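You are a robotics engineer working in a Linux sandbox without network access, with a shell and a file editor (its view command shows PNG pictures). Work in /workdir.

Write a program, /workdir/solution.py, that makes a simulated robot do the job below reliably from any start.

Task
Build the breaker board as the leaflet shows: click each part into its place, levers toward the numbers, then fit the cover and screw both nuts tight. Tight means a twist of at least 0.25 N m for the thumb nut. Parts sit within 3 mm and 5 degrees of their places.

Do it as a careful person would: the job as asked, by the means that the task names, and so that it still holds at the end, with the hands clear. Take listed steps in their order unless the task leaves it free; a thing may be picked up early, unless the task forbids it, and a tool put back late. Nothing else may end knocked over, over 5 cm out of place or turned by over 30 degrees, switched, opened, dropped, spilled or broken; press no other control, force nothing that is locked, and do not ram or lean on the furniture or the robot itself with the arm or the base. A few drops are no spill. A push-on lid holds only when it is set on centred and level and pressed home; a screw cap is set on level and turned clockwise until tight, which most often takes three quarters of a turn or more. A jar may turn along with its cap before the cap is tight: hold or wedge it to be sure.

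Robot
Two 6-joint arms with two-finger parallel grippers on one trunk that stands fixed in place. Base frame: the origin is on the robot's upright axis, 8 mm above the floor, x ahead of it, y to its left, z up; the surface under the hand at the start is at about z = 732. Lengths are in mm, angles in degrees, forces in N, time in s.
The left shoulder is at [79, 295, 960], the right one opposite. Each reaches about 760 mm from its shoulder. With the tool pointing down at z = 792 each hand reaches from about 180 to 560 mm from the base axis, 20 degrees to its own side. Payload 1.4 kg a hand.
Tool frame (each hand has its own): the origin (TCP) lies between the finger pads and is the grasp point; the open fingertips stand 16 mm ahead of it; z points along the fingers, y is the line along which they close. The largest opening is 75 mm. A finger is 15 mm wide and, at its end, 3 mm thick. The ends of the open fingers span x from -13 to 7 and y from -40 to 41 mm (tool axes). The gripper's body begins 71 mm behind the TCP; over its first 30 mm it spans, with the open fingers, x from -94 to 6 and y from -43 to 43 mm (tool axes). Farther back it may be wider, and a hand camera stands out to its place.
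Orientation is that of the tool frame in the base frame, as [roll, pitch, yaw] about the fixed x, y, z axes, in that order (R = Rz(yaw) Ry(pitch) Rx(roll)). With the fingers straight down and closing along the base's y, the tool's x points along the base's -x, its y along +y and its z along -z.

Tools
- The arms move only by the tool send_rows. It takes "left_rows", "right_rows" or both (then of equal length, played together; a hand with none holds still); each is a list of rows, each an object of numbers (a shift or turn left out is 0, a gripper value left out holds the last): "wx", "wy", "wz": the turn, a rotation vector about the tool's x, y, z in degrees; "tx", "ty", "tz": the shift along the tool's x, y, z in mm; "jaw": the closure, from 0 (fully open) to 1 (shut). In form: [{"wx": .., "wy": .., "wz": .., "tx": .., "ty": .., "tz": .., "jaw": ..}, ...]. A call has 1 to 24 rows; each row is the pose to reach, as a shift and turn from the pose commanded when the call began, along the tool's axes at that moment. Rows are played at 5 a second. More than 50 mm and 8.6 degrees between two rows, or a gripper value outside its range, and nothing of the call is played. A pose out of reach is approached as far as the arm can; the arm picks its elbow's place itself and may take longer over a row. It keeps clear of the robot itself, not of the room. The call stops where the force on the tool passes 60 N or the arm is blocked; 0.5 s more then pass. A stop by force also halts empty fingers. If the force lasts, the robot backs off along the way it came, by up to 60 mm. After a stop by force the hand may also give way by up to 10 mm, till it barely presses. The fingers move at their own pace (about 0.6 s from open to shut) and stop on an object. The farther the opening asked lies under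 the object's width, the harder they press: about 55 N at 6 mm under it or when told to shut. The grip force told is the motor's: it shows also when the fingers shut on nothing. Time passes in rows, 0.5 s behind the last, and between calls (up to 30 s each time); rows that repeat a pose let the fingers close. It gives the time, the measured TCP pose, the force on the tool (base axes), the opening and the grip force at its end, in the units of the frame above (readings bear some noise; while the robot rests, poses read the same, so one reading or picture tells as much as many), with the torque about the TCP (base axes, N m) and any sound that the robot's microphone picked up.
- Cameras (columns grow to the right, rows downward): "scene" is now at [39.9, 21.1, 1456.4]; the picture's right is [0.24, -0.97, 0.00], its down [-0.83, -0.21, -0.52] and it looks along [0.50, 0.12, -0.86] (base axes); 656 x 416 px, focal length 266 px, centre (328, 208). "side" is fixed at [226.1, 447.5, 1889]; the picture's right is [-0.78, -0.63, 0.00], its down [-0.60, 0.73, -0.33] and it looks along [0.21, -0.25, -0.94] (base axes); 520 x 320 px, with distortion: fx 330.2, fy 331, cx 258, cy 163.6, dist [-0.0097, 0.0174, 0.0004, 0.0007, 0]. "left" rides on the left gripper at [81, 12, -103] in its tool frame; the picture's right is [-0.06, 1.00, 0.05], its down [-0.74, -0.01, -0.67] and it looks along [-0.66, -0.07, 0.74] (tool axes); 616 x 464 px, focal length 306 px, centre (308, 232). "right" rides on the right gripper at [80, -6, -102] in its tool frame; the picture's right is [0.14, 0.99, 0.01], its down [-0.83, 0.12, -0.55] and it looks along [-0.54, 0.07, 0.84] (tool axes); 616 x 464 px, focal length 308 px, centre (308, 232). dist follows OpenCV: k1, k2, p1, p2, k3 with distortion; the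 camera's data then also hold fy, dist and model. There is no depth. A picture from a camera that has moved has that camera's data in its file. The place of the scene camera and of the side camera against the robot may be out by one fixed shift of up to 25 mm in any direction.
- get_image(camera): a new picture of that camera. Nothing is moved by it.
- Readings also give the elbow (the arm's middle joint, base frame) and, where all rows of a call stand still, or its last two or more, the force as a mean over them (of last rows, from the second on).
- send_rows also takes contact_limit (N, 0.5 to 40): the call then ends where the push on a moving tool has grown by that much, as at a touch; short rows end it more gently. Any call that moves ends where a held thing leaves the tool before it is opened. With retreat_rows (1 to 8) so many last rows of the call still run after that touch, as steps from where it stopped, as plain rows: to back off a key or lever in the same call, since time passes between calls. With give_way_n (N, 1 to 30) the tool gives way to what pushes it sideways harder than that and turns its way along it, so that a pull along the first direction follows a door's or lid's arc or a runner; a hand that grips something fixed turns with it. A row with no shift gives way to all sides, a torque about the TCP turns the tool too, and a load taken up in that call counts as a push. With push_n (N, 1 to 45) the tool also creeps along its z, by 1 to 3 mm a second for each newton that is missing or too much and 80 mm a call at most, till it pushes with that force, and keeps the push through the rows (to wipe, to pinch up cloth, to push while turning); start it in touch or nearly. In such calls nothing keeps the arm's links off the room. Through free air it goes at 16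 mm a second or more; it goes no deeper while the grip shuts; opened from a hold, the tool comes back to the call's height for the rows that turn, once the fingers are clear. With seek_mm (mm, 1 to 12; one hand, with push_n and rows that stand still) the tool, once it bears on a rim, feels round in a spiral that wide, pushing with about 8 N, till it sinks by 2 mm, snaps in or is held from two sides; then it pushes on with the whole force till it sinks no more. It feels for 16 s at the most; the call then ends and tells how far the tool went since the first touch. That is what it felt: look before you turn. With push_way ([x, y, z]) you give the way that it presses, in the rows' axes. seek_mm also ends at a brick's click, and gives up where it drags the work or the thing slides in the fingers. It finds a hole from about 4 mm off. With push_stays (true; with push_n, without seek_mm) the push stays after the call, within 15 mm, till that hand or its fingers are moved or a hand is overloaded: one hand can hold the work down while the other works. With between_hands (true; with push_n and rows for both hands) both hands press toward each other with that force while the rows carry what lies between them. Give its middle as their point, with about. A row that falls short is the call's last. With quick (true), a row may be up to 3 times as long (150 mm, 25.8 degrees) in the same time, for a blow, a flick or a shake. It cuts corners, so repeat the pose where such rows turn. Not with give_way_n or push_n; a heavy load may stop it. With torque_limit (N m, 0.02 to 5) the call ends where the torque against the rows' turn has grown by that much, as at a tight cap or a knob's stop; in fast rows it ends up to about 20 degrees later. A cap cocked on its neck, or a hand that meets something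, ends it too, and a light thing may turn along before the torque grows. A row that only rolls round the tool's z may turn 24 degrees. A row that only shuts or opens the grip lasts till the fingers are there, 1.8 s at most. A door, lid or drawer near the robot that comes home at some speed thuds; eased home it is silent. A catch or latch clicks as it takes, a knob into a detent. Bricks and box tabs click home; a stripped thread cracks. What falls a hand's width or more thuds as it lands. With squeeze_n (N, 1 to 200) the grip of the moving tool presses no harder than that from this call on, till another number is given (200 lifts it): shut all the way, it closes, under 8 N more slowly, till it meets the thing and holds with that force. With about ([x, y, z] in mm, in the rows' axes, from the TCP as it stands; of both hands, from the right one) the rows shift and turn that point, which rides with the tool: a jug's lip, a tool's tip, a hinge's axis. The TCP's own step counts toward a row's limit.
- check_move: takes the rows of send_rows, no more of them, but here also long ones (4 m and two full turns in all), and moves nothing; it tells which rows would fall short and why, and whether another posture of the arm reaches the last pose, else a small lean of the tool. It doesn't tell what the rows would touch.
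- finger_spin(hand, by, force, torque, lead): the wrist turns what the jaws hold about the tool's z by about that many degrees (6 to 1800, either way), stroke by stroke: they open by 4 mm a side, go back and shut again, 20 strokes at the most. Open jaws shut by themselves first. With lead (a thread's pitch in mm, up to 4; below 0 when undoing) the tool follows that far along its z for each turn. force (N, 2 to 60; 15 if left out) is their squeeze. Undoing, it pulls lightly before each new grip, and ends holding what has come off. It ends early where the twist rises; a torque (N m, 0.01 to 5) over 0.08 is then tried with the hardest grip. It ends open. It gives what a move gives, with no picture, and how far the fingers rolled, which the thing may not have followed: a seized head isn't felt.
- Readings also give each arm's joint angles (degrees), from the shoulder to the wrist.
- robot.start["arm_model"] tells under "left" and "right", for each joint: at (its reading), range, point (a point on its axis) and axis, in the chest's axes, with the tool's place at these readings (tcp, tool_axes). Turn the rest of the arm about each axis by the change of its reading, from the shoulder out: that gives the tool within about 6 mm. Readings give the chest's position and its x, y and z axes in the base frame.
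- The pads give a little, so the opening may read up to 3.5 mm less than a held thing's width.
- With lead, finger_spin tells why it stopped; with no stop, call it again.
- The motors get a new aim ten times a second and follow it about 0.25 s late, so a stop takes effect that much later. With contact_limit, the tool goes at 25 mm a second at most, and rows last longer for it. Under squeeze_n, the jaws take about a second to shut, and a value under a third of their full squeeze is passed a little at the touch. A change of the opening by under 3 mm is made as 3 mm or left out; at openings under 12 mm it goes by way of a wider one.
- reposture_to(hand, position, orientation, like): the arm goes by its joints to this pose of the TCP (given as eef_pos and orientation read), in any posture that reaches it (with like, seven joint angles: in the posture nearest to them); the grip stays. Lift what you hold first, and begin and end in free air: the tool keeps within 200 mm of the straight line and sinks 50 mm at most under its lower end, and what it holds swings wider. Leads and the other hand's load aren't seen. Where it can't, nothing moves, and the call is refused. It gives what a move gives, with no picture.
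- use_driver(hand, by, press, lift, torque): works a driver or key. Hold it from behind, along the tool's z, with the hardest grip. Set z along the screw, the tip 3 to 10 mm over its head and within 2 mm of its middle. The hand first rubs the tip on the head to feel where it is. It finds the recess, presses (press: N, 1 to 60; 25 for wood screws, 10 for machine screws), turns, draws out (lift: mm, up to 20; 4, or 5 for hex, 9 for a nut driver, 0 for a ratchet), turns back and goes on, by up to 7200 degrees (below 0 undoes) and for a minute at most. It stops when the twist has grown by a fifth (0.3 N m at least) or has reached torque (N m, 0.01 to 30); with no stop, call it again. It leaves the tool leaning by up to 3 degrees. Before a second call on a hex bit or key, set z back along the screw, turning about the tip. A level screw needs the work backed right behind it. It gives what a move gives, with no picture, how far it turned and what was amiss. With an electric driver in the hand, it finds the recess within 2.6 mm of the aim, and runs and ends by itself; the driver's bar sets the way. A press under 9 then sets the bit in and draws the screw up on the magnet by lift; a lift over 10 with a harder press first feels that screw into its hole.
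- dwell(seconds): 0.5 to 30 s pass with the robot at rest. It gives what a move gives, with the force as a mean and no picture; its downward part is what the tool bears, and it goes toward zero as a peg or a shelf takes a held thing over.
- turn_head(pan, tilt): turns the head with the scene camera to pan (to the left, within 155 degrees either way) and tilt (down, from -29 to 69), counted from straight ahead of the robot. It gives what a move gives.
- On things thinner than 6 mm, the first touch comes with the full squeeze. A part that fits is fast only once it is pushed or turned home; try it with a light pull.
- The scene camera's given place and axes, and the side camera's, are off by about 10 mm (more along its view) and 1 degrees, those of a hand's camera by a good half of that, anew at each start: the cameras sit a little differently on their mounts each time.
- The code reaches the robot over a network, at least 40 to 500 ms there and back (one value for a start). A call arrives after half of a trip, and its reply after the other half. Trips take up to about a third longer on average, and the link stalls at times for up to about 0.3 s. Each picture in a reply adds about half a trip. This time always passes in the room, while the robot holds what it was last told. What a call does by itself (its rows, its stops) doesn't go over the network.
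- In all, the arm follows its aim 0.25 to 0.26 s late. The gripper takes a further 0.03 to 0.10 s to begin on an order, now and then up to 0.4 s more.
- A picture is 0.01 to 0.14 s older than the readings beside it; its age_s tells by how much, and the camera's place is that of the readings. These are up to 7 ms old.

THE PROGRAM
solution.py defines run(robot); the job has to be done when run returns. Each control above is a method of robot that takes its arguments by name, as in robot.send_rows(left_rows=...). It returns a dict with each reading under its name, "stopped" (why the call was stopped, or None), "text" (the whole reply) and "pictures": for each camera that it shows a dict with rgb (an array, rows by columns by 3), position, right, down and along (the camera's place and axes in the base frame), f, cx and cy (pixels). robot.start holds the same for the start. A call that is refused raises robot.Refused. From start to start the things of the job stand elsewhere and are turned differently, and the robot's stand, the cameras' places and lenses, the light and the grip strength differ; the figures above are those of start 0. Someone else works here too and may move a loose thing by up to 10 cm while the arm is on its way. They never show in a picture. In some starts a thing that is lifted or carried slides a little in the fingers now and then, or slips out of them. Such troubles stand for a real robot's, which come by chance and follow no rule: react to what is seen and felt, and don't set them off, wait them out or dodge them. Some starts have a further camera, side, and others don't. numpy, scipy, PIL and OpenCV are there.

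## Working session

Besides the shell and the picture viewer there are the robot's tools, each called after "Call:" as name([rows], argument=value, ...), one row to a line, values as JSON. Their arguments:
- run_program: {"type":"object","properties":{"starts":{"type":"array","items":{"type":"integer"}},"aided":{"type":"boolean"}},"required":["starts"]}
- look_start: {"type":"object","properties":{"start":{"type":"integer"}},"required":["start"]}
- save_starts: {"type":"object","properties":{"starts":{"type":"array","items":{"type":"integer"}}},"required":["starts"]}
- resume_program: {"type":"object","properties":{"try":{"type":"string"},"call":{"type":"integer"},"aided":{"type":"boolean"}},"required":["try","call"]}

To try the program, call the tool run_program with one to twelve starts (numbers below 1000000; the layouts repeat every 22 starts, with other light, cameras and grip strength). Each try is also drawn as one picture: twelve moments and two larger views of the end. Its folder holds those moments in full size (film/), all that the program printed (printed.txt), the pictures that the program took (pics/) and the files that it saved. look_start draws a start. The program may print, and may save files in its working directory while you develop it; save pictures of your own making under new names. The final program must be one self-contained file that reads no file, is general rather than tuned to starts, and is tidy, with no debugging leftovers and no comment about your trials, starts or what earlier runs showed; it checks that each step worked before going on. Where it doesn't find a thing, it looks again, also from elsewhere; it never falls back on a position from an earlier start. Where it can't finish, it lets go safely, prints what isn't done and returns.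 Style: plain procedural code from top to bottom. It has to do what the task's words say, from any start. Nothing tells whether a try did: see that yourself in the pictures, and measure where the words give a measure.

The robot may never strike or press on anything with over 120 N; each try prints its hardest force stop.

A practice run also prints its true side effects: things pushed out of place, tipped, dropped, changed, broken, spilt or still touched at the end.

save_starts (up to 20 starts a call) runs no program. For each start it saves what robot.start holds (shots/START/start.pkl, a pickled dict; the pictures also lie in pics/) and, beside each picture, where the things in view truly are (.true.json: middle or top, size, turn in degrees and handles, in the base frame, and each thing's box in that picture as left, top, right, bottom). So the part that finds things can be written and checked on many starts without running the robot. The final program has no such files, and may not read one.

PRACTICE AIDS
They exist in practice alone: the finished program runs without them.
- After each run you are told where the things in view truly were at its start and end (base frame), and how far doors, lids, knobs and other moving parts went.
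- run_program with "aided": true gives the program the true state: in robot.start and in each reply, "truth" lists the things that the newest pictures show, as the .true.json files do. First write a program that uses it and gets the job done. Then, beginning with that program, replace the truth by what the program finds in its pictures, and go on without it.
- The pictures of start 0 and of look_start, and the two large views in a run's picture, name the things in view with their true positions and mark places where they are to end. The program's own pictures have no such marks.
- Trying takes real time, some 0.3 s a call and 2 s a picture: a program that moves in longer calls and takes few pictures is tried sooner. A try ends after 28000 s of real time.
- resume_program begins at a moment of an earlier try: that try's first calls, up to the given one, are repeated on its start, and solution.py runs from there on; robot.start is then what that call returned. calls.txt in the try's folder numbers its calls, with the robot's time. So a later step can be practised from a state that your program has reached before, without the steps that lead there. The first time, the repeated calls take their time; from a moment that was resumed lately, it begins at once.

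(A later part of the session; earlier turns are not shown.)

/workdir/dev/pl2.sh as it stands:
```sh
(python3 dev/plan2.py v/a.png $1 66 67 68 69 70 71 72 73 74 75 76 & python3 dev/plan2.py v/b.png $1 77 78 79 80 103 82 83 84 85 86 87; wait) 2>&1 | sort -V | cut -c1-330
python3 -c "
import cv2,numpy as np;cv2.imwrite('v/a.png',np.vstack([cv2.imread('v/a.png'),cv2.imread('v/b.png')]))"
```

```bash
cd /workdir && for s in 1044 1031 1070 610006 610016 454418; do echo == $s; grep -n "SETBACK\|CUT\|MISSING\|SEATED" runs/047_start$s/log.txt | cut -c1-170 | head -40; done
```

```text
== 1044
== 1031
== 1070
== 610006
== 610016
== 454418grep: runs/047_start1044/log.txt: No such file or directory
grep: runs/047_start1031/log.txt: No such file or directory
grep: runs/047_start1070/log.txt: No such file or directory
grep: runs/047_start610006/log.txt: No such file or directory
grep: runs/047_start610016/log.txt: No such file or directory
grep: runs/047_start454418/log.txt: No such file or directory
```

```bash
cd /workdir && find runs/047_start454418 runs/047_start1044 | head; du -sh runs; ls runs/042_start9873 | wc -l; ls runs/042_start9873 | head -5; df -h /workdir /tmp; ls /tmp | head -20; ls shots | wc -l
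```

```text
runs/047_start454418
runs/047_start1044
6.7G	runs
0
Filesystem      Size  Used Avail Use% Mounted on
/dev/vda        252G  8.3G   73G  11% /
/dev/vda        252G  8.3G   73G  11% /
30_old.py
P.json
a.png
a.py
a.txt
all.txt
b.png
b.py
b.txt
bash_jobs.1000
bash_tool_1247521c-3147-4a62-abf8-41a74c349e70
e.py
ed.py
line_io_timeout_responses
o1
o2
obs.pkl
res.pkl
res.py
src_042
112
```

```bash
cd /workdir && cat src/75_fitting.py src/80_job.py
```

```text
# ---------------------------------------------------------------- fitting parts to the plate

SCATTER = np.array([(0, 0), (-1, 0.3), (1, -0.3), (-2.2, -0.4), (2.2, 0.4), (-0.4, -1.2), (0.4, 1.2), (0, 0),
                    (-3.4, 0.4), (3.4, -0.4), (-1.8, 1.3), (1.8, -1.3), (-2, -1.8), (2, 1.8)])
PUSHES, TIGHT = (15, 24, 32, 39, 46, 52), 0.4
SEAT_DOUBT = np.diag([0.8, 0.6, 0.3, 0.3, 0.3, 0.5]) ** 2


def heights_of(kind):
    """How high over its seat a part meets the rims round it, and under what height it has surely passed them."""
    return np.multiply({'cover': (16, 3.5), 'nut': (13, 9)}.get(kind, (4.5, 2.5) if kind in BARS else (11, 5.5)), S.scale)


def watch_board(view, closely):
    """Makes sure of the board's place by the plate and, looking closely, by the parts on it."""
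    marks = [S.plate] + [part for part in fitted_parts() if closely and part.kind != 'nut']
    for along, turning in ((0.3, 0.1), (6, 2)):
        add_doubt(S.plate.place, level_doubt(S.plate, S.plate.place.value, along, turning))
        large = [track(view, mark) for mark in marks if mark.kind in LARGE]
        if any([track(view, mark) for mark in marks if mark.kind not in LARGE] + large) or False not in large:
            return
    S.doubted.append(S.plate)
    raise Setback("the board isn't where it was")


def offset_from(seat, hand):
    """Sees how far the load is off its seat, along the plate's axes."""
    watch_board(watch_load(hand, needed=True), closely=load_of(hand).kind in ('cover', 'nut'))
    return (inv(pose_of(S.plate)) @ pose_of(load_of(hand)) - seat)[:3, 3]


def set_in(hand, seat):
    """Lowers the load past the rims round its seat. A module leans away from its neighbour, so that it can be
    slid over a divider till its lower edge meets the next one. Further attempts spread along the line of sight."""
    thing = load_of(hand)
    module, (rim, deep) = thing.kind in MODULES, heights_of(thing.kind)
    drop, within = (4.5, 1.0) if module else (7, 0.8)

    def over(x, y, height):
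        return pose_of(S.plate) @ over_seat(thing.kind, seat, (x, y, height)) @ inv(thing.place.value)

    aside = module * min(9, (STUD_X * S.scale - seat[0, 3]) / 4)
    for _ in range(3):
        travel(hand, raised(hand, over(aside, 0, 0)))
        offset_from(seat, hand)
        settle(hand, raised(hand, over(aside, 0, 0)), 3, upward=12, turning=1.5, tries=3)
        glide(hand, over(3 * module, 0, rim + drop + 1), 10)
        if tool_of(hand)[2, 3] < over(0, 0, rim + drop + 16)[2, 3]:
            break
        log('  CAUGHT', offset(seat, thing))  #DEV
    else:
        raise Setback(f'the {thing.kind} catches on its way down')
    sight_line = rot(2, bearing((inv(pose_of(S.plate)) @ tool_of(hand))[:3, 0]))[:2, :2]
    for scatter in SCATTER[:5 if module else None] @ sight_line.T:
        foot = carry(thing.place.value, np.array([0, RAIL_Y, COVER_TOP]) * (thing.kind == 'cover'))
        arc = adjoint(inv(pose(foot, (inv(tool_of(hand)) @ pose_of(S.plate))[:3, :3]))) @ jacobian(hand, S.arms[hand].q)[:, 1]
        x, y = scatter + module * (arc[:2] / arc[2] * (-1.6, 1.5) - (0.5, 0))
        for _ in range(4):
            offset_from(seat, hand)
            if settle(hand, over(x, y, rim), within, foot, 2.2, 0.35 if thing.kind == 'cover' else 0.6, drop, 4) == 0:
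                break
        log('  ABOVE', scatter, offset(seat, thing), arc[:2] / arc[2])  #DEV
        bear_down(hand, tool_of(hand)[2, 3] - over(0, 0, rim - 7)[2, 3], foot)
        for force in (2.5, 4, 4, 0) if module else (0,):
            press(hand, over(*scatter * (not module), deep - 4), (0, 0, -4), foot)
            miss = offset_from(seat, hand)
            log('  DOWN', thing.kind, hand, force, offset(seat, thing))  #DEV
            if miss[2] < deep + 2 * (module and size(miss[:2]) < 1) and size(miss[:2]) < 6 or S.snapped:
                return foot
            way = -pose_of(S.plate)[:3, :3] @ (np.sign(miss) * np.eye(3)[int(miss[2] < rim - 2 or abs(miss[1]) > 1.8)])
            if force:
                press(hand, pose(2 * way - (0, 0, 2)) @ tool_of(hand), force * way - (0, 0, 2), foot)
        glide(hand, shift(0, 0, rim + 8 - miss[2]) @ tool_of(hand), 6)
        glide(hand, over(3 * module, 0, rim + drop + 1), 10)
    raise Setback(f"the {thing.kind} won't go into its place")


def push(hand, forces, foot):
    """Pushes down harder and harder till a snap is heard, then eases off."""
    q = S.arms[hand].q
    drag, sag = friction(hand, q)
    with suppress(Setback):
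        for force in forces:
            if not S.snapped:
                strains = [straining(hand, q, (0, 0, less - force), foot) for less in (5, 0, 0, 0, 8)]
                play({hand: list(q + sag + np.eye(6)[1] * drag + strains)}, rest=0)
                log('  press', force, S.arms[hand].force, S.snapped)  #DEV
    play({hand: swing(inverse(hand, S.arms[hand].aim), q + sag)})


def missing_parts(view):
    watch_board(view, closely=False)
    shown = ('cover', 'nut') if part_at('cover', 0) else KIT
    fits = [(part, match_thing(view, part)) for part in fitted_parts() if part.kind in shown]
    log('  BOARD', ['%s %.2f/%d' % (p.kind[:3], f.match, f.count) for p, f in fits if f and f.count > 15])  #DEV
    return [part for part, fit in fits if fit and fit.count > 25 and fit.match < 0.3]


def check_board(hand):
    """Makes sure that the parts in sight have stayed in their places."""
    for part in missing_parts(look(hand, landmarks=0)):
        log('MISSING?', part.kind)  #DEV
        if part in missing_parts(view_of(hand, middle_of(part)[:2], 300)):
            S.doubted.append(part)
            raise Setback(f"the {part.kind} isn't in its place")


def click_in(hand, seat):
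    """Sets the load in and presses it home; the cover only has to lie on the plate. A part that wasn't heard
    to click has to stand a light pull, and is pressed once more; where it comes up, so may its neighbour."""
    thing, S.snapped = load_of(hand), False
    foot = set_in(hand, seat)
    press(hand, pose_of(S.plate) @ seat @ inv(thing.place.value), (0, 0, -5), foot)
    push(hand, (12,) if thing.kind == 'cover' else PUSHES, foot)
    home, thing.fast = tool_of(hand), S.snapped or thing.kind == 'cover'
    if thing.kind == 'cover' and offset_from(seat, hand)[2] > 2.5:
        raise Setback("the cover doesn't lie on the plate")
    if not thing.fast:
        glide(hand, shift(0, 0, 10) @ home, 4)
        if offset_from(seat, hand)[2] > 5:
            for part in fitted_parts():
                if size((part.place.value - seat)[:3, 3]) < 35:
                    part.fast = False
                    S.doubted.append(part)
            raise Setback(f"the {thing.kind} didn't click")
        glide(hand, home, 4)
    log('  SEATED', thing.kind, hand, offset(seat, thing), S.snapped, inv(thing.place.value)[:3, 2:].T.ravel())  #DEV
    assign(thing, S.plate, seat, SEAT_DOUBT)
    let_go(hand, thing.width)
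    glide(hand, raised(hand, tool_of(hand)))
    check_board(hand)
    return thing.fast


def press_home(part):
    """Presses a part that lies in its place with the shut fingertips, till it clicks or shows that it can't sink."""
    T, tip, S.snapped = pose_of(part), np.array([7.0, 0, 16]), False
    top = carry(T, np.multiply((0, 0, BAR_TOP) if part.kind in BARS else (0, 3, NOSE_TOP), S.scale))
    tools = [tool_down(top, bearing(T[:3, 0]) + flip, tilt) @ pose(-tip) for flip in (0, 180) for tilt in (12, 20, 28)]
    hand, tool = min(product(HANDS, tools), key=lambda option: posture_cost(*option))
    set_tips_on(hand, part, inv(T) @ tool, tip)
    push(hand, PUSHES, tip)
    part.fast = True
    log('  HOME', part.kind, hand, S.snapped, carry(inv(pose_of(part)) @ tool_of(hand), tip))  #DEV
    withdraw(hand, part, 75)
    return True


def thread_on(hand, seat):
    """Slips a nut over its stud, down to where the thread begins."""
    nut, S.snapped = load_of(hand), False
    set_in(hand, seat)
    assign(nut, S.plate, shift(0, 0, THREAD) @ seat, np.diag([0.5, 0.5, 2, 0.5, 0.5, 1]) ** 2)
    let_go(hand, S.arms[hand].gap - 10)
    glide(hand, raised(hand, tool_of(hand)))
    check_board(hand)
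    return False


def round_nut(nut, angle):
    """The tool round a nut on its stud, turned by an angle from where the fingers have most room."""
    place = nut.place.value[:3, 3] + (0, 0, NUT_TOP * S.scale + 8.5)
    return pose_of(S.plate) @ tool_down(place, 180 * (place[0] > 0) + angle) @ shift(6, 0, 0)


def stroke(hand, nut, angle, shut, **options):
    """Opens or shuts the jaws with the arm at ease, then turns the tool round the nut to an angle;
    gives the twist that it feels."""
    arm = S.arms[hand]
    if size(twist(inv(read_pose(S.reply, hand)) @ arm.aim)[3:]) > 2.4:
        relax(hand)
    start = bearing((inv(round_nut(nut, 0)) @ tool_of(hand))[0, :3])
    path = [joints_for(hand, round_nut(nut, step)) for step in np.linspace(start, angle, 2 + int(abs(angle - start) / 15))[1:]]
    aims = [inverse(hand, arm.aim)] + lead(hand, path)
    return play({hand: aims}, {hand: 0 if shut else NUT_WIDTH * S.scale + 9}, 1, quick=True, **options)[hand + '_torque'][2]


def tighten(nut):
    """Runs a nut down by some strokes and tries its hold; tells whether it is tight."""
    checkpoint('tighten')  #DEV
    angles = np.arange(-30, 31, 5)
    costs = {hand: np.minimum(posture_cost(hand, round_nut(nut, angles)), 20) for hand in HANDS}
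    hand = min(HANDS, key=lambda hand: costs[hand].sum())
    angles = angles[costs[hand] <= max(np.sort(costs[hand])[4], 19)]
    travel(hand, shift(0, 0, 22) @ round_nut(nut, angles.mean()), NUT_WIDTH * S.scale + 16)
    watch_board(look(hand, landmarks=0), closely=True)
    settle(hand, round_nut(nut, angles.mean()), 2, upward=4, turning=3, drop=16, tries=4)
    bear_down(hand, tool_of(hand)[2, 3] - round_nut(nut, 0)[2, 3], (0, 0, 8))
    idle, bottom, gain = [0.1], (PLATE_TOP + COVER_TOP) * S.scale, PITCH * np.ptp(angles) / 360
    for count in range(8 + int((nut.place.value[2, 3] - bottom) / gain)):
        stroke(hand, nut, angles[-1], False)
        if count % 8 == 0:
            watch_board(look(hand, landmarks=0), closely=True)
        settle(hand, round_nut(nut, angles[-1]), 3.5, upward=2.5, turning=6, tries=2)
        log('  stroke', count, twist(inv(round_nut(nut, angles[-1])) @ tool_of(hand))[:3], idle[-1])  #DEV
        try:
            idle.append(stroke(hand, nut, angles[0], True, squeeze_n=30, torque_limit=0.2))
        except Setback:
            break
        if idle[-1] > np.median(idle) + 0.2 or S.arms[hand].gap < NUT_WIDTH * S.scale - 4:
            break
        nut.place.value[2, 3] = max(nut.place.value[2, 3] - gain, bottom)
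    stroke(hand, nut, angles.mean() + 12, False)
    nut.fast = any(stroke(hand, nut, angle, True, squeeze_n=200) > np.median(idle) + TIGHT
                   for angle in angles.mean() + np.arange(8, -17, -4))
    log('  TIGHT', nut.fast, count, S.reply[hand + '_torque'], np.median(idle), S.arms[hand].gap)  #DEV
    let_go(hand, NUT_WIDTH * S.scale - 10)
    glide(hand, raised(hand, tool_of(hand)))
    check_board(hand)
    return nut.fast
# ---------------------------------------------------------------- the job


def carry_out(plan):
    """Makes the planned move; tells whether it ends with the thing in a hand."""
    log('PLAN', describe(plan))  #DEV
    if np.isinf(plan.cost):
        S.doubted.append(plan.thing)
        raise Setback(f'no hand can get at the {plan.thing.kind}')
    if plan.grip is None:
        rake(plan.hand, plan.thing, plan.hold, plan.tip, plan.way)
    elif plan.thing.kind == 'cover' and plan.spot is not None:
        draw(plan.thing, {plan.hand: plan.grip}, plan.spot)
    else:
        pick(plan.hand, plan.thing, plan.grip)
        if plan.spot is not None:
            put_down(plan.hand, plan.spot)
            plan.thing.tried = 0.0
    return plan.thing.parent in HANDS


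def bring_plate():
    """Clears a thing out of the plate's lane, or draws the plate once the lane is clear; tells whether it is there."""
    checkpoint('plate')  #DEV
    drag, S.station = S.drag, S.drag.path[-1]
    if size((pose_of(S.plate) - S.station)[:2, 3]) < 25:
        S.lane = np.zeros(GRID, np.uint8)
        return True
    drag.path = slide_path(S.plate, pose_of(S.plate), S.station)
    S.lane, drag.moves = lane_of(drag), drag.moves + 1
    crossed = things_in(S.lane) if drag.moves < 20 else []
    log('DRAG', S.station[:3, 3], drag.cost, [t.kind for t in crossed])  #DEV
    for thing in sorted(crossed, key=lambda thing: grip_costs(thing, pose_of(thing), obstacles(thing)).min()):
        plan = plan_next(thing, seats_of(thing.kind), direct=False)
        if np.isfinite(plan.cost):
            return carry_out(plan)
    draw(S.plate, drag.grips, S.station)
    return False


def steps_left():
    return [step for step in STEPS if not getattr(part_at(*step), 'fast', False)]


def advance():
    """Does the next thing that brings a part to its place; tells whether it is there. Either nut may go first."""
    checkpoint(*steps_left()[:1])  #DEV
    for part in fitted_parts():
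        if not part.fast:
            return tighten(part) if part.kind == 'nut' else press_home(part)
    if not steps_left():
        return True
    S.station, (kind, x) = pose_of(S.plate), steps_left()[0]
    seats = [seat for step in (steps_left() if kind == 'nut' else [(kind, x)]) for seat in seats_of(*step)]
    loose = [thing for thing in known_things() if thing.kind == kind and thing.parent is not S.plate]
    plan = min((plan_next(thing, seats) for thing in loose), key=lambda plan: plan.cost)
    if not carry_out(plan):
        return False
    thing = plan.thing
    if grips_of(thing).uses[thing.grip] == 'pass':
        pass_over(thing.parent, seats)
    seat = min(seats, key=lambda seat: fit_costs(thing, [seat])[HANDS.index(thing.parent), thing.grip])
    return (thread_on if kind == 'nut' else click_in)(thing.parent, seat)


def persist(step, *arguments):
    """Repeats a step till it tells that it is done, and sets things right after each setback."""
    setbacks, upset = 0, False
    for _ in range(25):
        try:
            if upset:
                recover()
            upset = False
            if step(*arguments):
                return
        except (Setback, S.robot.Refused, ValueError):
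            log('SETBACK', sys.exc_info()[1], traceback.format_exc() * isinstance(sys.exc_info()[1], ValueError))  #DEV
            setbacks, upset = setbacks + 1, True
            if setbacks > D.most: raise  #DEV
            if setbacks > 9:
                raise
    raise Setback('a step is getting nowhere')
```

```bash
cd /workdir && cat src/78_survey.py src/90_begin.py; sed -n 225,267p src/40_estimate.py
```

```text
# ---------------------------------------------------------------- keeping track of the table

KIT = ('plate', 'main switch', 'earth leakage unit', 'surge arrester', 'geyser breaker', 'plug breaker', 'plug breaker',
       'stove breaker', 'neutral bar', 'earth bar', 'cover', 'light breaker', 'light breaker', 'blanking module', 'nut', 'nut')
ROUNDS = ((0, ((300, 100, 380), (560, 100, 490), (640, 60, 380), (440, 280, 380),
               (740, 330, 380), (640, 400, 510), (580, 570, 380), (280, 470, 380))),
          (-30, ((220, 120, 350), (450, 0, 350), (700, 130, 350), (540, 330, 350),
                 (700, 560, 350), (420, 620, 350), (300, 340, 350), (160, 520, 350))))


def view_of(hand, place, distance=370.0, aside=0.0):
    """Takes a picture that looks down on a place of the table, past the hand's fingers; from farther off where it must."""
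    mount = S.arms[hand].mount.value
    grids = np.meshgrid(np.arange(-60, 61, 15), np.arange(-25, 41, 5), np.arange(-90, 181, 30))
    turns, tilts, extras = (grid.ravel() for grid in grids)
    tools = rot(2, bearing(place - SHOULDER[hand][:2]) + turns) @ rot(1, 180 - tilts)
    rays = tools[:, :3, :3] @ mount[:3, :3] @ unit(np.array([0, -0.3, 1]))
    tools[:, :3, 3] = np.r_[place, table_z()] - rays * (distance + extras[:, None]) - tools[:, :3, :3] @ mount[:3, 3]
    costs = posture_cost(hand, tools) + np.abs(tilts) / 8 + np.abs(turns - aside) / 15 + np.abs(extras) / 30
    costs[(tools[:, 2, 3] < table_z() + CARRY_HEIGHT + 20) | (tools[:, 0, 3] > 580)] = np.inf
    if np.isfinite(costs.min()):
        travel(hand, tools[costs.argmin()], 75)
    return take_view(hand)


def lost_things():
    return [thing for thing in S.things if thing.parent is None]


def board_shape():
    """The plate and all that is fitted to it as one shape."""
    solids = list(S.plate.shape.solids)
    for part in fitted_parts():
        place = np.r_[np.repeat(part.place.value[:3, 3] / S.scale, 2), 0]
        solids += [(paint, *(numbers + place)) for paint, *numbers in part.shape.solids]
    return make_shape(solids, 5.0)


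def find_seated(views, thing):
    """Tells whether a lost part lies in a place of its kind on the plate; one that rests on the rims counts as loose."""
    for view, (kind, x) in product(views, STEPS):
        if kind == thing.kind and S.plate.parent and not part_at(kind, x):
            revisit(view)
            assign(thing, S.plate, seats_of(kind, x)[0], 4 * SEAT_DOUBT + np.diag([0, 0, 9, 0, 0, 0]))
            fit = match_thing(view, thing)
            if convincing(fit) and fit.count > 30 and fit.strain < 18 and fit.match + paint_score(view, thing, fit.T)[0] / 2 > 1:
                learn_fit(seen_from(view, thing), fit, 0.4)
                thing.fast = thing.fast or kind == 'cover'
                if thing.place.value[2, 3] > seats_of(kind, x)[0][2, 3] + heights_of(kind)[1] and not thing.fast:
                    assign(thing, 'table', inv(pose_of('table')) @ pose_of(thing), 4 * SEAT_DOUBT)
                return True
            thing.parent = None
    return False


def search(views, least=1.0, leaning=False):
    postures, bare = {hand: arm.q for hand, arm in S.arms.items()}, S.plate.shape
    for view in S.first_views:
        view.fits[:] = [(thing, fit) for thing, fit in view.fits if thing not in lost_things()]
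    for thing in lost_things():
        if thing is S.plate:
            S.shapes['plate'] = S.plate.shape = board_shape()
        found = S.ground is not None and find_seated(views, thing) or discover(views, thing, least, leaning)
        S.shapes['plate'] = S.plate.shape = bare
        if found and S.ground is None:
            solve_afresh(S.first_views)
        for view in views:
            view.maps.clear()
    for hand, q in postures.items():
        note_travel(S.arms[hand], q)


def survey(aside, places):
    """Pictures of the whole table, each hand taking its own side, a little differently each time."""
    views = []
    for hand in HANDS:
        for x, y, distance in places + S.random.uniform(-15, 15, np.shape(places)):
            views.append(view_of(hand, np.array([x, y * SIDE[hand]]), distance, aside * SIDE[hand]))
            learn_mount(views[-1])
            review(views[-1])
    if S.ground is None:
        S.first_views += [Record(hand=view.hand, q=view.q, fits=view.fits) for view in views]
    return views


def review(view):
    """Follows the things in a picture, and gives up the places of small loose ones that plainly aren't there."""
    for thing, T in sorted(things_in_sight(view), key=lambda item: size(item[1][:3, 3]) + 400 * (item[0].kind == 'nut')):
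        if size(T[:3, 3]) < 520 and not track(view, thing) and thing.parent == 'table' and thing.kind not in LARGE:
            if well_in_sight(view, thing) and getattr(match_thing(view, thing), 'match', 1) < 0.4:
                thing.parent = None
    view.maps.clear()


def pale_patch(views):
    """The points of the largest patch of the table behind the plate that looks pale from all sides, though no part is there."""
    rows, columns = np.indices(GRID)
    points = np.stack([columns * CELL, (rows - GRID[0] / 2) * CELL, np.full(GRID, table_z())], -1)
    seen, pale = np.zeros((2, *GRID))
    for view in views:
        clear = view.free.copy()
        for thing, T in things_in_sight(view):
            for hull in thing.shape.hulls:
                fill(clear, project(view, carry(T, hull * S.scale)), 0)
        pixels = project(view, carry(inv(camera_of(view)), points))
        seen += sample(clear, pixels)
        pale += sample(clear * likeness(view, PAINTS.index('grey')), pixels)
    away = points - middle_of(S.plate)
    pale *= (pale > 0.7 * seen + 0.5) & (away[..., 0] > 0) & (size(away) < 560)
    labels = cv2.connectedComponents(cv2.morphologyEx(np.uint8(pale > 0), cv2.MORPH_OPEN, disc(5)))[1]
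    return points[labels == 1 + np.bincount(labels.ravel(), pale.ravel(), 2)[1:].argmax()]


def find_leaflet(views):
    """Finds the front edge of the leaflet's stand, which the hands and their loads are to keep off."""
    patch, turns = pale_patch(views), rot(2, np.arange(-40, 41))
    if len(patch):
        x, y, _ = carry(inv(turns), patch).transpose(2, 0, 1)
        fronts = np.percentile(x, 0.5, axis=1)
        best = np.argmax((x < fronts[:, None] + 30).sum(1))
        ends = np.percentile(y[best, x[best] < fronts[best] + 50], (0.5, 99.5))
        S.leaflet = Record(T=turns[best] @ shift(fronts[best], ends.mean(), table_z()), half=np.ptp(ends) / 2)


def find_all(near=()):
    """Looks for the things whose places aren't known: near these places first, then all over the table."""
    views = []
    for place in near:
        for distance, aside in ((370, 0), (320, 45), (320, -45)):
            if lost_things():
                views.append(view_of(HANDS[int(place[1] < 0)], place[:2], distance, aside))
                review(views[-1])
                search(views[-1:], 1.12)
    search(views, 1.12, leaning=True)
    search(views)
    for aside, places in ROUNDS:
        if lost_things():
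            views += survey(aside, places)
            search(views, 1.1)
    for least, leaning in ((1.0, False), (1.0, True), (0.9, False)):
        search(views, least, leaning)
    log('FOUND', [t.kind for t in lost_things()])  #DEV
    if lost_things():
        raise Setback("can't find the " + ', the '.join(thing.kind for thing in lost_things()))
    if S.ground is None:
        learn_ground()
        find_leaflet(views)
    return True


def free_hands():
    """Takes the empty hands off everything, then sets down what a hand still holds, if only by a thinner part."""
    for hand, arm in S.arms.items():
        thing = load_of(hand)
        if thing and arm.gap > 1.5:
            thing.width = arm.gap
        elif thing:
            leave(thing, pose_of(thing), 50, 90)
            S.doubted.append(thing)
        if not load_of(hand):
            let_go(hand, arm.gap)
            if load_of(OTHER[hand]) and size(tool_of('left')[:3, 3] - tool_of('right')[:3, 3]) < 120:
                glide(hand, tool_of(hand) @ shift(0, 0, -50), 10)
        glide(hand, raised(hand, tool_of(hand)))
        realign(hand)
    for hand in HANDS:
        if load_of(hand):
            put_down(hand, spot_for(hand, load_of(hand)))


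def recover():
    free_hands()
    near = [middle_of(thing) for thing in S.doubted if thing in known_things()]
    while S.doubted:
        S.doubted.pop().parent = None
    find_all(near)
def begin(robot):
    vars(S).clear()
    S.robot, S.random, S.shapes, S.snapped = robot, np.random.default_rng(1), make_shapes(), False
    S.doubt, S.unknowns, S.things, S.arms, S.scale = np.zeros((0, 0)), [], [], {}, 1.0
    S.doubted, S.first_views, S.grips, S.lane = [], [], {}, np.zeros(GRID, np.uint8)
    S.ground = S.leaflet = S.pairs = None
    S.turns = np.array([pose(axes=axes) for axes in Rotation.from_quat(S.random.normal(size=(6000, 4))).as_matrix()])
    S.size, S.table = add_unknown(np.array([1.0]), [0.05]), add_unknown(np.array([738.0]), [10.0])
    for hand in HANDS:
        start, camera = read_pose(robot.start, hand), told_pose(robot.start['pictures'][hand])
        S.arms[hand] = Record(aim=start, q=inverse(hand, start), sag=np.zeros(6), casts=[], tints=[],
                              drift=add_unknown(np.eye(4), DRIFT),
                              bend=add_unknown(np.zeros(10), [1.0, 1.2, 1.5, 2.0, 2.0, 2.5, 0.15, 0.2, 0.5, 0.5]),
                              mount=add_unknown(inv(start) @ camera, [3.5, 3.5, 8.0, 0.5, 0.5, 0.5]))
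    note_reply(robot.start)
    for hand in HANDS:
        learn_mount(take_view(hand, robot.start['pictures'][hand]))
    for kind in KIT:
        add_thing(kind)
    S.plate = S.things[KIT.index('plate')]


def build():
    """Works through the leaflet; a part that has come off again is fitted anew."""
    persist(find_all)
    against_truth(S.robot.start.get('truth'))  #DEV
    S.drag = plan_drag()
    persist(bring_plate)
    for _ in range(2 * len(STEPS)):
        if steps_left():
            persist(advance)


def run(robot):
    robot = Spy(robot)  #DEV
    begin(robot)
    try:
        build()
    except Exception as trouble:
        log(traceback.format_exc())  #DEV
        print(f'Giving up: {trouble}.')
    for _ in range(3):
        with suppress(Setback, robot.Refused, ValueError):
            free_hands()
            for hand in HANDS:
                park(hand)
            break
    print(f'Not done: {", ".join(kind for kind, _ in steps_left())}.' if steps_left() else 'The board is built.')
    placed = [(thing, back @ pose_of(thing)) for thing in known_things()]
    return [(thing, T) for thing, T in placed if thing.kind in ('plate', 'cover') or in_sight(view, T, thing.shape)]


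def hiding(view, thing, T):
    """Shapes and poses of the other things that may stand before one at the pose T in the camera's frame."""
    def cone(shape, place):
        middle = carry(place, shape.middle * S.scale)
        return unit(middle), np.arcsin(min(1, S.scale * size(shape.box[0] - shape.middle) / size(middle)))
    way, width = cone(thing.shape, T)
    cones = [(other.shape, place, *cone(other.shape, place)) for other, place in things_in_sight(view) if other is not thing]
    return [(shape, place) for shape, place, to, half in cones if np.arccos(min(1, to @ way)) < width + half]


def match_thing(view, thing):
    frame = seen_from(view, thing)
    return fit_shape(view, thing.shape, frame[0], 2 * doubt_of(frame) + 9 * FIT_FLOOR, hiding(view, thing, frame[0]))


def convincing(fit, least=0.43):
    return fit is not None and fit.count > 12 and fit.match > least + 2 / fit.count + 0.008 * fit.strain and fit.strain < 30


def track(view, thing, least=0.43):
    """Refines the estimate by a thing that is where it was thought to be; tells whether it is (None: too little shows)."""
    fit = match_thing(view, thing)
    note_fit(view, thing, fit, convincing(fit, least))  #DEV
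    if not convincing(fit, least):
        return None if fit is None or fit.count < 30 else False
    learn_fit(seen_from(view, thing), fit, 0.4)
    return True


def look(hand, wanted=(), landmarks=2):
    """Takes a picture and refines the estimate by the wanted things and by a few more."""
    view = take_view(hand)
    view.table = np.multiply(view.table, [1, 1, SHADE])
    near = sorted(things_in_sight(view), key=lambda item: size(item[1][:3, 3]) - 150 * (item[0].kind == 'plate'))
    for thing, _ in near[:landmarks + 3]:
        if landmarks and thing.kind != 'nut' and thing.parent not in HANDS and thing not in wanted:
            landmarks -= bool(track(view, thing))
    view.found = [thing for thing in wanted if track(view, thing)]
    return view
```

```bash
cd /workdir && cat src/70_handling.py; cat dev/full.py dev/hooks.py; ls /tmp | wc -l
```

```text
# ---------------------------------------------------------------- carrying things

def load_of(hand):
    return next((thing for thing in S.things if thing.parent == hand), None)


def raised(hand, T, height=CARRY_HEIGHT):
    """The tool pose T, lifted till the gripper and its load are this high over the table, and drawn back from the leaflet."""
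    (middles, radii), load = gripper_balls(hand, 60.0), load_of(hand)
    if load:
        points = carry(load.place.value, np.r_[load.shape.box, load.shape.edges[:, :3]] * S.scale)
        middles, radii = np.r_[middles, points], np.r_[radii, np.zeros(len(points))]
    T = shift(0, 0, max(0, table_z() + height - (carry(T, middles)[:, 2] - radii).min())) @ T
    if S.leaflet:
        x, y, z = carry(inv(S.leaflet.T) @ T, middles).T
        beside = np.maximum(np.abs(y) - radii - S.leaflet.half - 20, 0)
        T = pose(-S.leaflet.T[:3, 0] * max(0, (x + radii + 25 - LEAFLET_SLOPE * z - 2 * beside).max())) @ T
    return T


def go(hand, T, gap=None):
    """Goes up, over all things and down to the tool pose T."""
    start, end = raised(hand, tool_of(hand)), raised(hand, T)
    across = [raised(hand, true_tool(hand, q)) for q in swing(joints_for(hand, start), joints_for(hand, end))]
    path = line(hand, tool_of(hand), start, 22) + [joints_for(hand, step) for step in across] + line(hand, end, T, 18)
    play({hand: lead(hand, path)}, None if gap is None else {hand: gap})


def park(hand):
    frames = links(hand, S.arms[hand].q)
    if min(frames[k][1, 3] * SIDE[hand] for k in (3, 6)) < 310:
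        go(hand, tool_down((290, 380 * SIDE[hand], table_z() + 230), 20 * SIDE[hand]))


def travel(hand, T, gap=None):
    park(OTHER[hand])
    go(hand, T, gap)


def sight(hand, thing, needed=True):
    """Makes sure that a loose thing is still where it was."""
    view = look(hand, [thing], 1)
    if not view.found and (needed or well_in_sight(view, thing)):
        S.doubted.append(thing)
        raise Setback(f"the {thing.kind} isn't where it was")
    return view


def check_facing(view, thing):
    """Makes sure from close up which way round a module is."""
    worths = []
    for _ in range(2 * (thing.kind in MODULES)):
        fit = match_thing(view, thing)
        worths.append(fit.match + paint_score(view, thing, fit.T)[0] if fit else 0)
        thing.place.value = thing.place.value @ rot(2, 180)
    if worths and worths[1] > worths[0] + 0.15:
        leave(thing, pose_of(thing) @ rot(2, 180), 2, 2)
        raise Setback(f'the {thing.kind} is the other way round')


def reach_round(hand, thing, grip):
    """Lowers the open fingers on both sides of a thing."""
    grips = grips_of(thing)

    def over(height):
        return shift(0, 0, height) @ pose_of(thing) @ grips.tools[grip]

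    alike = np.abs((grips.tools - grips.tools[grip]) * [1, 1, 1, 0.03]).max((1, 2)) < 0.2
    thing.tried = thing.tried + 3 * np.outer(np.array(HANDS) == hand, alike)
    go(hand, raised(hand, over(0)), opening_for(grips.widths[grip]))
    sight(hand, thing, needed=False)
    hover = outline(thing)[:, 2].max() - over(0)[2, 3] + 28
    glide(hand, over(hover))
    check_facing(sight(hand, thing), thing)
    settle(hand, over(hover), 3, upward=6, turning=2.5, tries=3)
    glide(hand, over(8), 8)
    look(hand, [thing], 0)
    settle(hand, over(0), 1.5, upward=3, turning=1.5, drop=7, tries=4)
    bear_down(hand, tool_of(hand)[2, 3] - over(0)[2, 3], (0, 0, 8))
    relax(hand)
    log('  round', thing.kind, twist(inv(over(0)) @ tool_of(hand)))  #DEV


def pinch(hand, thing, grip):
    width = grips_of(thing).widths[grip]
    gap = set_jaws(hand, 0)
    log('  pinch', thing.kind, width, gap)  #DEV
    if not -5 < gap - width < 2.5:
        S.doubted.append(thing)
        raise Setback(f"the fingers didn't get the {thing.kind}")


def take(hand, thing, grip):
    """Shuts the fingers, which draws the thing square between them."""
    pinch(hand, thing, grip)
    tool = grips_of(thing).tools[grip]
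    miss = twist(inv(tool_of(hand)) @ pose_of(thing) @ tool) * [1, 0, 1, 0, 1, 0]
    assign(thing, hand, nudge(miss) @ inv(tool), spread(tool, [1.5, 0.7, 1.5, 1.5, 2, 1.5]))
    thing.grip, thing.width, thing.fast = grip, grips_of(thing).widths[grip], False


def watch_load(hand, needed=False):
    """Sees how the load sits in the fingers now: as before, slid, or as before but poorly lit."""
    load = load_of(hand)
    if S.arms[hand].gap < load.width - 6:
        raise Setback(f'the {load.kind} slipped')
    view = look(hand, landmarks=0)
    creep, slide = (spread(inv(load.place.value), doubts) for doubts in ([0.2, 0.1, 0.2, 0.2, 0.4, 0.2], [4, 0.5, 4, 1, 8, 1]))
    for doubt, least in ((creep, 0.43), (slide, 0.43), (-slide, 0.33)):
        add_doubt(load.place, doubt)
        if track(view, load, least):
            return view
    if needed:
        raise Setback(f"the {load.kind} can't be made out in the fingers")
    return view


def pick(hand, thing, grip):
    park(OTHER[hand])
    reach_round(hand, thing, grip)
    thing.origin = pose_of(thing)
    take(hand, thing, grip)
    glide(hand, raised(hand, tool_of(hand)), 18)
    watch_load(hand)
    log('  held', twist(thing.place.value @ grips_of(thing).tools[grip]))  #DEV


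def laid(thing, T):
    """The pose on the table in which a thing comes to rest from the pose T."""
    rest = rest_of(thing, T)
    A = T @ inv(rest)
    return shift(*carry(T, thing.shape.middle * S.scale)[:2], 0) @ rot(2, bearing(A[:2, 0] + [A[1, 1], -A[0, 1]])) @ rest


def leave(thing, T, along, turning):
    T = laid(thing, T)
    assign(thing, 'table', T, level_doubt(thing, T, along, turning))


def let_go(hand, width):
    relax(hand)
    set_jaws(hand, opening_for(width))


def withdraw(hand, thing, gap=None):
    """Lifts the hand off a thing and sees how it was left."""
    glide(hand, shift(0, 0, 45) @ tool_of(hand))
    found = gap is None and look(hand, [thing], 1).found
    glide(hand, raised(hand, tool_of(hand)), 25, gap)
    if not found:
        sight(hand, thing)


def put_down(hand, spot):
    thing = load_of(hand)

    def over(height):
        return shift(0, 0, table_z() + height) @ laid(thing, spot) @ inv(thing.place.value)

    travel(hand, raised(hand, over(0)))
    watch_load(hand)
    glide(hand, over(12))
    look(hand, [thing], 1)
    middle = carry(thing.place.value, thing.shape.middle * S.scale)
    settle(hand, over(0), 4, middle, upward=5, turning=3, drop=10, tries=2)
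    bear_down(hand, outline(thing)[:, 2].min() - table_z() + 3, middle)
    let_go(hand, S.arms[hand].gap)
    leave(thing, pose_of(thing), 3, 3)
    withdraw(hand, thing)


def draw(thing, grips, end):
    """Draws a large thing over the table with one hand or both."""
    for hand in HANDS:
        park(hand)
    for hand, grip in grips.items():
        reach_round(hand, thing, grip)
    for hand, grip in grips.items():
        pinch(hand, thing, grip)
    stops = [pose_of(thing)] + slide_path(thing, pose_of(thing), end)
    holds = {hand: inv(stops[0]) @ tool_of(hand) for hand in grips}
    path = [shift(0, 0, 2) @ between(A, B, part) for A, B in zip(stops, stops[1:]) for part in (0.5, 1)]
    try:
        play({hand: lead(hand, [joints_for(hand, T @ hold) for T in path]) for hand, hold in holds.items()})
    finally:
        poses = [tool_of(hand) @ inv(hold) for hand, hold in holds.items()]
        leave(thing, between(poses[0], poses[-1], 0.5), 5, 3)
    for hand, grip in grips.items():
        let_go(hand, grips_of(thing).widths[grip])
    for hand in grips:
        glide(hand, raised(hand, tool_of(hand), CARRY_HEIGHT + 20))
    for hand in grips:
        sight(hand, thing)


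def set_tips_on(hand, thing, hold, tip):
    """Sets the shut fingertips on a thing, with the tool at this pose in the thing's frame."""
    def over(height):
        return shift(0, 0, height) @ pose_of(thing) @ hold

    travel(hand, raised(hand, over(0)), 75)
    sight(hand, thing, needed=False)
    glide(hand, over(55))
    sight(hand, thing)
    glide(hand, over(14), 8, 0)
    look(hand, [thing], 0)
    settle(hand, over(0), 2, tip, upward=5, turning=4, drop=12, tries=4)
    bear_down(hand, tool_of(hand)[2, 3] - over(0)[2, 3] + 8, tip)
    press(hand, tool_of(hand), (0, 0, -4), tip)


def rake(hand, thing, hold, tip, way):
    """Draws a thing along with the shut fingertips."""
    set_tips_on(hand, thing, hold, tip)
    leave(thing, pose(way) @ pose_of(thing), 10, 12)
    press(hand, pose(way) @ tool_of(hand), 2 * unit(way) - (0, 0, 5), tip)
    withdraw(hand, thing, 75)


def pass_over(giver, seats):
    """Hands a bar to the other hand, which takes it by its flanks."""
    thing, taker = load_of(giver), OTHER[giver]
    grips, held = grips_of(thing), inv(thing.place.value)
    cost, grip, meeting = plan_passing(thing, seats)
    log('  meeting', cost, grip)  #DEV
    if np.isinf(cost):
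        raise Setback(f"the hands can't meet at the {thing.kind}")

    def before(distance):
        return pose_of(thing) @ grips.tools[grip] @ shift(0, 0, -distance)

    travel(giver, shift(0, 90 * SIDE[giver], 0) @ meeting @ held @ shift(0, 0, -30))
    go(taker, shift(0, 50 * SIDE[taker], 0) @ meeting @ grips.tools[grip] @ shift(0, 0, -60), opening_for(grips.widths[grip]))
    glide(giver, meeting @ held)
    settle(giver, meeting @ held, 8, upward=8, turning=3, tries=1)
    relax(giver)
    watch_load(giver)
    for distance, within in ((60, 8), (30, 2), (0, 1.5)):
        glide(taker, before(distance), 10)
        track(look(taker, landmarks=0), thing, 0.25)
        if distance < 60:
            settle(taker, before(distance), within, upward=within, turning=1.5, tries=4)
    relax(taker)
    take(taker, thing, grip)
    let_go(giver, S.arms[giver].gap)
    glide(giver, tool_of(giver) @ shift(0, 0, -50), 10)
    glide(giver, shift(0, 60 * SIDE[giver], 0) @ tool_of(giver), 30)
    park(giver)
    watch_load(taker)
    log('  held', twist(thing.place.value @ grips.tools[grip]))  #DEV
D.most=9
import pickle, sys, time, traceback
np.set_printoptions(precision=2, suppress=True, linewidth=200)
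KIND={'breaker board back plate':'plate','breaker board cover':'cover','thumb nut':'nut'}
D=Record(t0=time.time(),f=None,calls=[],pics=0,n=0,most=3)
def kind_of(name): return KIND.get(name,name.replace(' circuit',''))
def log(*a):
    if D.f is None: D.f=open('log.txt','w')
    print('[%d %.0f/%.0f]'%(D.n,getattr(S,'reply',{}).get('clock',0),time.time()-D.t0),*a,file=D.f,flush=True)
def truth_pose(t):
    k=kind_of(t['name']);sh=S.shapes[k]
    T=rot(2,t['yaw'])@(np.eye(4) if t['tilt']<45 else rot(0,90) if 'bar' in k else rot(2,180)@rot(1,-90))
    T[:3,3]=t['centre']-T[:3,:3]@sh.middle*S.scale;T[2,3]-=carry(T,sh.box*S.scale)[:,2].min();return T
def note_fit(view,thing,fit,found):
    if fit is None: log('    fit',D.pics,thing.kind,None);return
    log('    fit',D.pics,thing.kind,'OK' if found else 'no','m%.2f n%d s%.1f'%(fit.match,fit.count,fit.strain),np.round(twist(inv(seen_from(view,thing)[0])@fit.T),1))
class Spy:
    def __init__(s,r): s.r=r;s.start=r.start;s.Refused=r.Refused
    def __getattr__(s,name):
        def call(**k):
            r=getattr(s.r,name)(**k);D.n+=1
            if name=='get_image':
                D.pics+=1;D.truth=r.get('truth');p=r['pictures'][k['camera']]
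                rec=dict(pic=D.pics,data={a:b for a,b in p.items() if a!='rgb'},truth=D.truth)
                cv2.imwrite('p%04d.jpg'%D.pics,p['rgb'][...,::-1],[cv2.IMWRITE_JPEG_QUALITY,97,cv2.IMWRITE_JPEG_SAMPLING_FACTOR,cv2.IMWRITE_JPEG_SAMPLING_FACTOR_444])
                with open('p%04d.pkl'%D.pics,'wb') as f: pickle.dump((k['camera'],rec,{a:b for a,b in vars(S).items() if a not in('robot','shapes','reply','grips','first_views','turns','ground','lane','pairs','drag')}),f)
            else:
                with open('calls.pkl','ab') as f: pickle.dump(dict(n=D.n,name=name,args=k,reply={a:b for a,b in r.items() if a not in('pictures','truth')},aim={h:S.arms[h].aim for h in HANDS}),f)
            return r
        return call
def from_truth():
    for t in S.robot.start['truth']:
        thing=[x for x in lost_things() if x.kind==kind_of(t['name'])][0];T=truth_pose(t);assign(thing,'table',T,level_doubt(thing,T,1.5,1.5,.3))
def the(kind,i=0): return [t for t in S.things if t.kind==kind][i]
def brief(r):
    import re
    return ' | '.join(l for l in r['text'].split('\n') if l.strip() and not re.match(r'(clock|left_|right_|chest|head|truth)',l))[:700]


def goto(h,T,gap=None):
    return play({h:lead(h,swing(S.arms[h].q,joints_for(h,T)))},None if gap is None else {h:gap})
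def st(h,tag):
    a=S.arms[h];T=tool_of(h);log(tag,'tip',np.round(carry(T,np.array([0,0,16.]))-[0,0,table_z()],1),'lag',np.round(inverse(h,a.aim)-a.q,2),'F',a.force,S.reply[h+'_torque'],'gap',a.gap,S.reply['stopped'])
def calib():
    for h in HANDS:
        s=SIDE[h]
        for p,yaw,tilt,gap in(([330,330*s,980],10*s,0,75),([330,200*s,960],-35*s,0,50),([430,250*s,900],-25*s,10,75)):
            goto(h,tool_down(p,yaw,tilt),gap);v=take_view(h);f=learn_mount(v);log('mount',f.match,twist(S.arms[h].mount.value));look(h,(),4)
        log(h,S.arms[h].bend.value,S.scale,table_z())
        goto(h,tool_down([300,350*s,950],0,0))
def checkpoint(*a):
    log('CHECKPOINT',*a);pickle.dump((D.n,D.pics,{k:v for k,v in vars(S).items() if k not in('robot','reply','first_views')}),open('cp%d.pkl'%D.n,'wb'))
def resume(robot,fn):
    D.n,D.pics,st=pickle.load(open(fn,'rb'));vars(S).update(st);S.robot=Spy(robot);S.shapes=make_shapes();S.grips={};S.pairs=None
    for t in S.things: t.shape=S.shapes[t.kind];t.tried=0.;t.fast=getattr(t,'fast',t.kind!='nut')
def note_guess(view,thing,f):
    if f.worth>.5: log('    guess',D.pics,thing.kind,'w%.2f m%.2f p%.2f sh%.2f n%d'%(f.worth,f.match,f.paint,f.shown,f.count))
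def against_truth(truth):
    if not truth: return
    bad=[];es=[]
    for t in truth:
        k=kind_of(t['name']);T=shift(0,0,table_z())@truth_pose(t);c=[x for x in known_things() if x.kind==k]
        if not c: bad.append(k+' lost');continue
        m=min(c,key=lambda x:size(middle_of(x)-t['centre']));d=size(middle_of(m)[:2]-t['centre'][:2]);es.append(d)
        a=0 if k=='nut' else min(size(twist(inv(T@rot(2,z))@pose_of(m))[3:]) for z in((0,180) if k in(*BARS,'blanking module') else (0,)))
        if d>30 or a>6: bad.append('%s %.0fmm %.0fdeg'%(k,d,a))
    p=[t for t in truth if 'plate' in t['name']][0]
    log('TRUTH err %.1f max %.1f scale %.3f/%.3f z %.1f/%.0f'%(np.median(es),max(es),S.scale,p['size'][0]/300,table_z(),p['foot_top_z'][0]),bad,[S.arms[h].bend.value[:3].round(1) for h in HANDS])
def describe(p):
    t=p.thing;n=t.kind[:3]+t.kind[6:7]
    if np.isinf(p.cost): return n+':INF'
    T=pose_of(t)@(p.hold if p.grip is None else grips_of(t).tools[p.grip])
    return '%s%s%s%d:%.0f'%(n,'~' if p.grip is None else '>' if p.spot is not None else '!',p.hand[0],round(np.degrees(np.arccos(np.clip(-T[2,2],-1,1)))),p.cost)+(' q%s at%s to%s'%(inverse(p.hand,T).astype(int),middle_of(t)[:2].astype(int),p.way.round() if p.grip is None else p.spot is not None and p.spot[:2,3].astype(int)) if D.long else '')
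D.long=True
def offset(seat,thing):
    T=inv(pose_of(S.plate))@pose_of(thing);return np.r_[(T-seat)[:3,3],seat[:3,:3]@twist(inv(seat)@T)[3:]]
22
```

```bash
cd /workdir && grep -h "TIGHT" runs/04[12]_*/log.txt | cut -c1-120; grep -n "NUT_WIDTH\|PITCH\|THREAD" src/25_parts.py; sed -n 1,99p src/25_parts.py | grep -n -i "nut"
```

```text
5:NUT_WIDTH, THREAD, PITCH = 23.4, 6.0, 0.9
4:NOSE_TOP, BAR_TOP, STUD_TOP, NUT_TOP = 64.3, 27.9, 70.4, 15.0
5:NUT_WIDTH, THREAD, PITCH = 23.4, 6.0, 0.9
12:         ('light breaker', 70), ('light breaker', 90), ('blanking module', 110), ('cover', 0), ('nut', -STUD_X), ('nut', STUD_X))
18:    step = 30 if kind == 'nut' else 180 if kind in BARS or kind == 'blanking module' else 360
19:    return [pose(np.multiply((x, y, PLATE_TOP + COVER_TOP * (kind == 'nut')), S.scale)) @ rot(2, angle)
71:    shapes['nut'] = make_shape([(paint, -r, r, -r, r, low, high, ROUND) for paint, r, low, high in (
72:        ('brass', 12.7, 4, 13.4), ('brass top', 11.3, 14.8, 14.9), ('hole', 3.3, 14.9, NUT_TOP), ('brass', 8, 0, 4))])grep: runs/04[12]_*/log.txt: No such file or directory
```

```bash
cd /workdir && du -sh runs/* | sort -h | tail -30; ls runs | wc -l; ls runs/*/log.txt; cat dev/pl2.sh; ls -la src dev | head -30; ls v
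```

```text
31M	runs/017_start1
32M	runs/017_start3
33M	runs/023_start1
34M	runs/022_start1
39M	runs/012_start4
46M	runs/015_start3
47M	runs/014_start3
47M	runs/024_start1
49M	runs/008_start3
51M	runs/009_start3
66M	runs/010_start25
68M	runs/010_start8
78M	runs/012_start25
102M	runs/029_start53
129M	runs/018_start1
131M	runs/025_start0
137M	runs/018_start3
238M	runs/031_start103
245M	runs/027_start32
251M	runs/031_start75
258M	runs/030_start66
265M	runs/031_start76
268M	runs/031_start73
339M	runs/030_start81
420M	runs/029_start54
429M	runs/029_start59
547M	runs/026_start10
555M	runs/027_start29
794M	runs/026_start7
841M	runs/025_start2
118
runs/007_start3/log.txt
runs/008_start3/log.txt
runs/009_start1/log.txt
runs/009_start3/log.txt
runs/010_start25/log.txt
runs/010_start8/log.txt
runs/011_start25/log.txt
runs/012_start25/log.txt
runs/012_start4/log.txt
runs/013_start1/log.txt
runs/013_start3/log.txt
runs/014_start1/log.txt
runs/014_start3/log.txt
runs/015_start1/log.txt
runs/015_start3/log.txt
runs/017_start1/log.txt
runs/017_start3/log.txt
runs/018_start1/log.txt
runs/018_start3/log.txt
runs/019_start1/log.txt
runs/019_start3/log.txt
runs/021_start1/log.txt
runs/022_start1/log.txt
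runs/023_start1/log.txt
runs/024_start1/log.txt
runs/025_start0/log.txt
runs/025_start2/log.txt
runs/026_start10/log.txt
runs/026_start7/log.txt
runs/027_start29/log.txt
runs/027_start32/log.txt
runs/028_start32/log.txt
runs/029_start44/log.txt
runs/029_start53/log.txt
runs/029_start54/log.txt
runs/029_start59/log.txt
runs/030_start66/log.txt
runs/030_start81/log.txt
runs/031_start103/log.txt
runs/031_start73/log.txt
runs/031_start75/log.txt
runs/031_start76/log.txt
dev:
total 220
drwxr-xr-x 2 agent agent  4096 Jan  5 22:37 .
drwxr-xr-x 9 agent agent  4096 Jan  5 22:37 ..
-rw-r--r-- 1 agent agent  1766 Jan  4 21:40 P.json
-rw-r--r-- 1 agent agent  2477 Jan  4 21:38 armerr.py
-rw-r--r-- 1 agent agent  3984 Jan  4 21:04 base0.py
-rw-r--r-- 1 agent agent  1473 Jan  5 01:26 bench.py
-rw-r--r-- 1 agent agent   463 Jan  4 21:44 build.py
-rw-r--r-- 1 agent agent  1382 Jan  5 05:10 cover.py
-rw-r--r-- 1 agent agent  2781 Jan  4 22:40 det.py
-rw-r--r-- 1 agent agent  2732 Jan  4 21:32 dims.py
-rw-r--r-- 1 agent agent  2901 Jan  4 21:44 e1.py
-rw-r--r-- 1 agent agent  3002 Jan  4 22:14 e2.py
-rw-r--r-- 1 agent agent   930 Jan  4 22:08 e3.py
-rw-r--r-- 1 agent agent  2505 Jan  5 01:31 e30.py
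-rw-r--r-- 1 agent agent  1044 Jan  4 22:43 e4.py
-rw-r--r-- 1 agent agent   249 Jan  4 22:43 e5.py
-rw-r--r-- 1 agent agent   831 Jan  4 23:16 e6.py
-rw-r--r-- 1 agent agent  1316 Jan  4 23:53 e7.py
-rw-r--r-- 1 agent agent  1483 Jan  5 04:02 e8.py
-rw-r--r-- 1 agent agent  2362 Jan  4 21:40 fing.py
-rw-r--r-- 1 agent agent  1044 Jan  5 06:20 flip.py
-rw-r--r-- 1 agent agent     9 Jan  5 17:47 full.py
-rw-r--r-- 1 agent agent  5282 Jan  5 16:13 hooks.py
-rw-r--r-- 1 agent agent 51398 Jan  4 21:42 layouts.json
-rwxr-xr-x 1 agent agent   340 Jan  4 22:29 lg.sh
-rw-r--r-- 1 agent agent  1740 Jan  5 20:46 lib.py
-rw-r--r-- 1 agent agent  1928 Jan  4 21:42 maps.py
-rw-r--r-- 1 agent agent  2168 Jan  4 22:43 match.py
a.png
b.png
m0.png
m1.png
map0.png
map1.pngcat: dev/pl2.sh: No such file or directory
```

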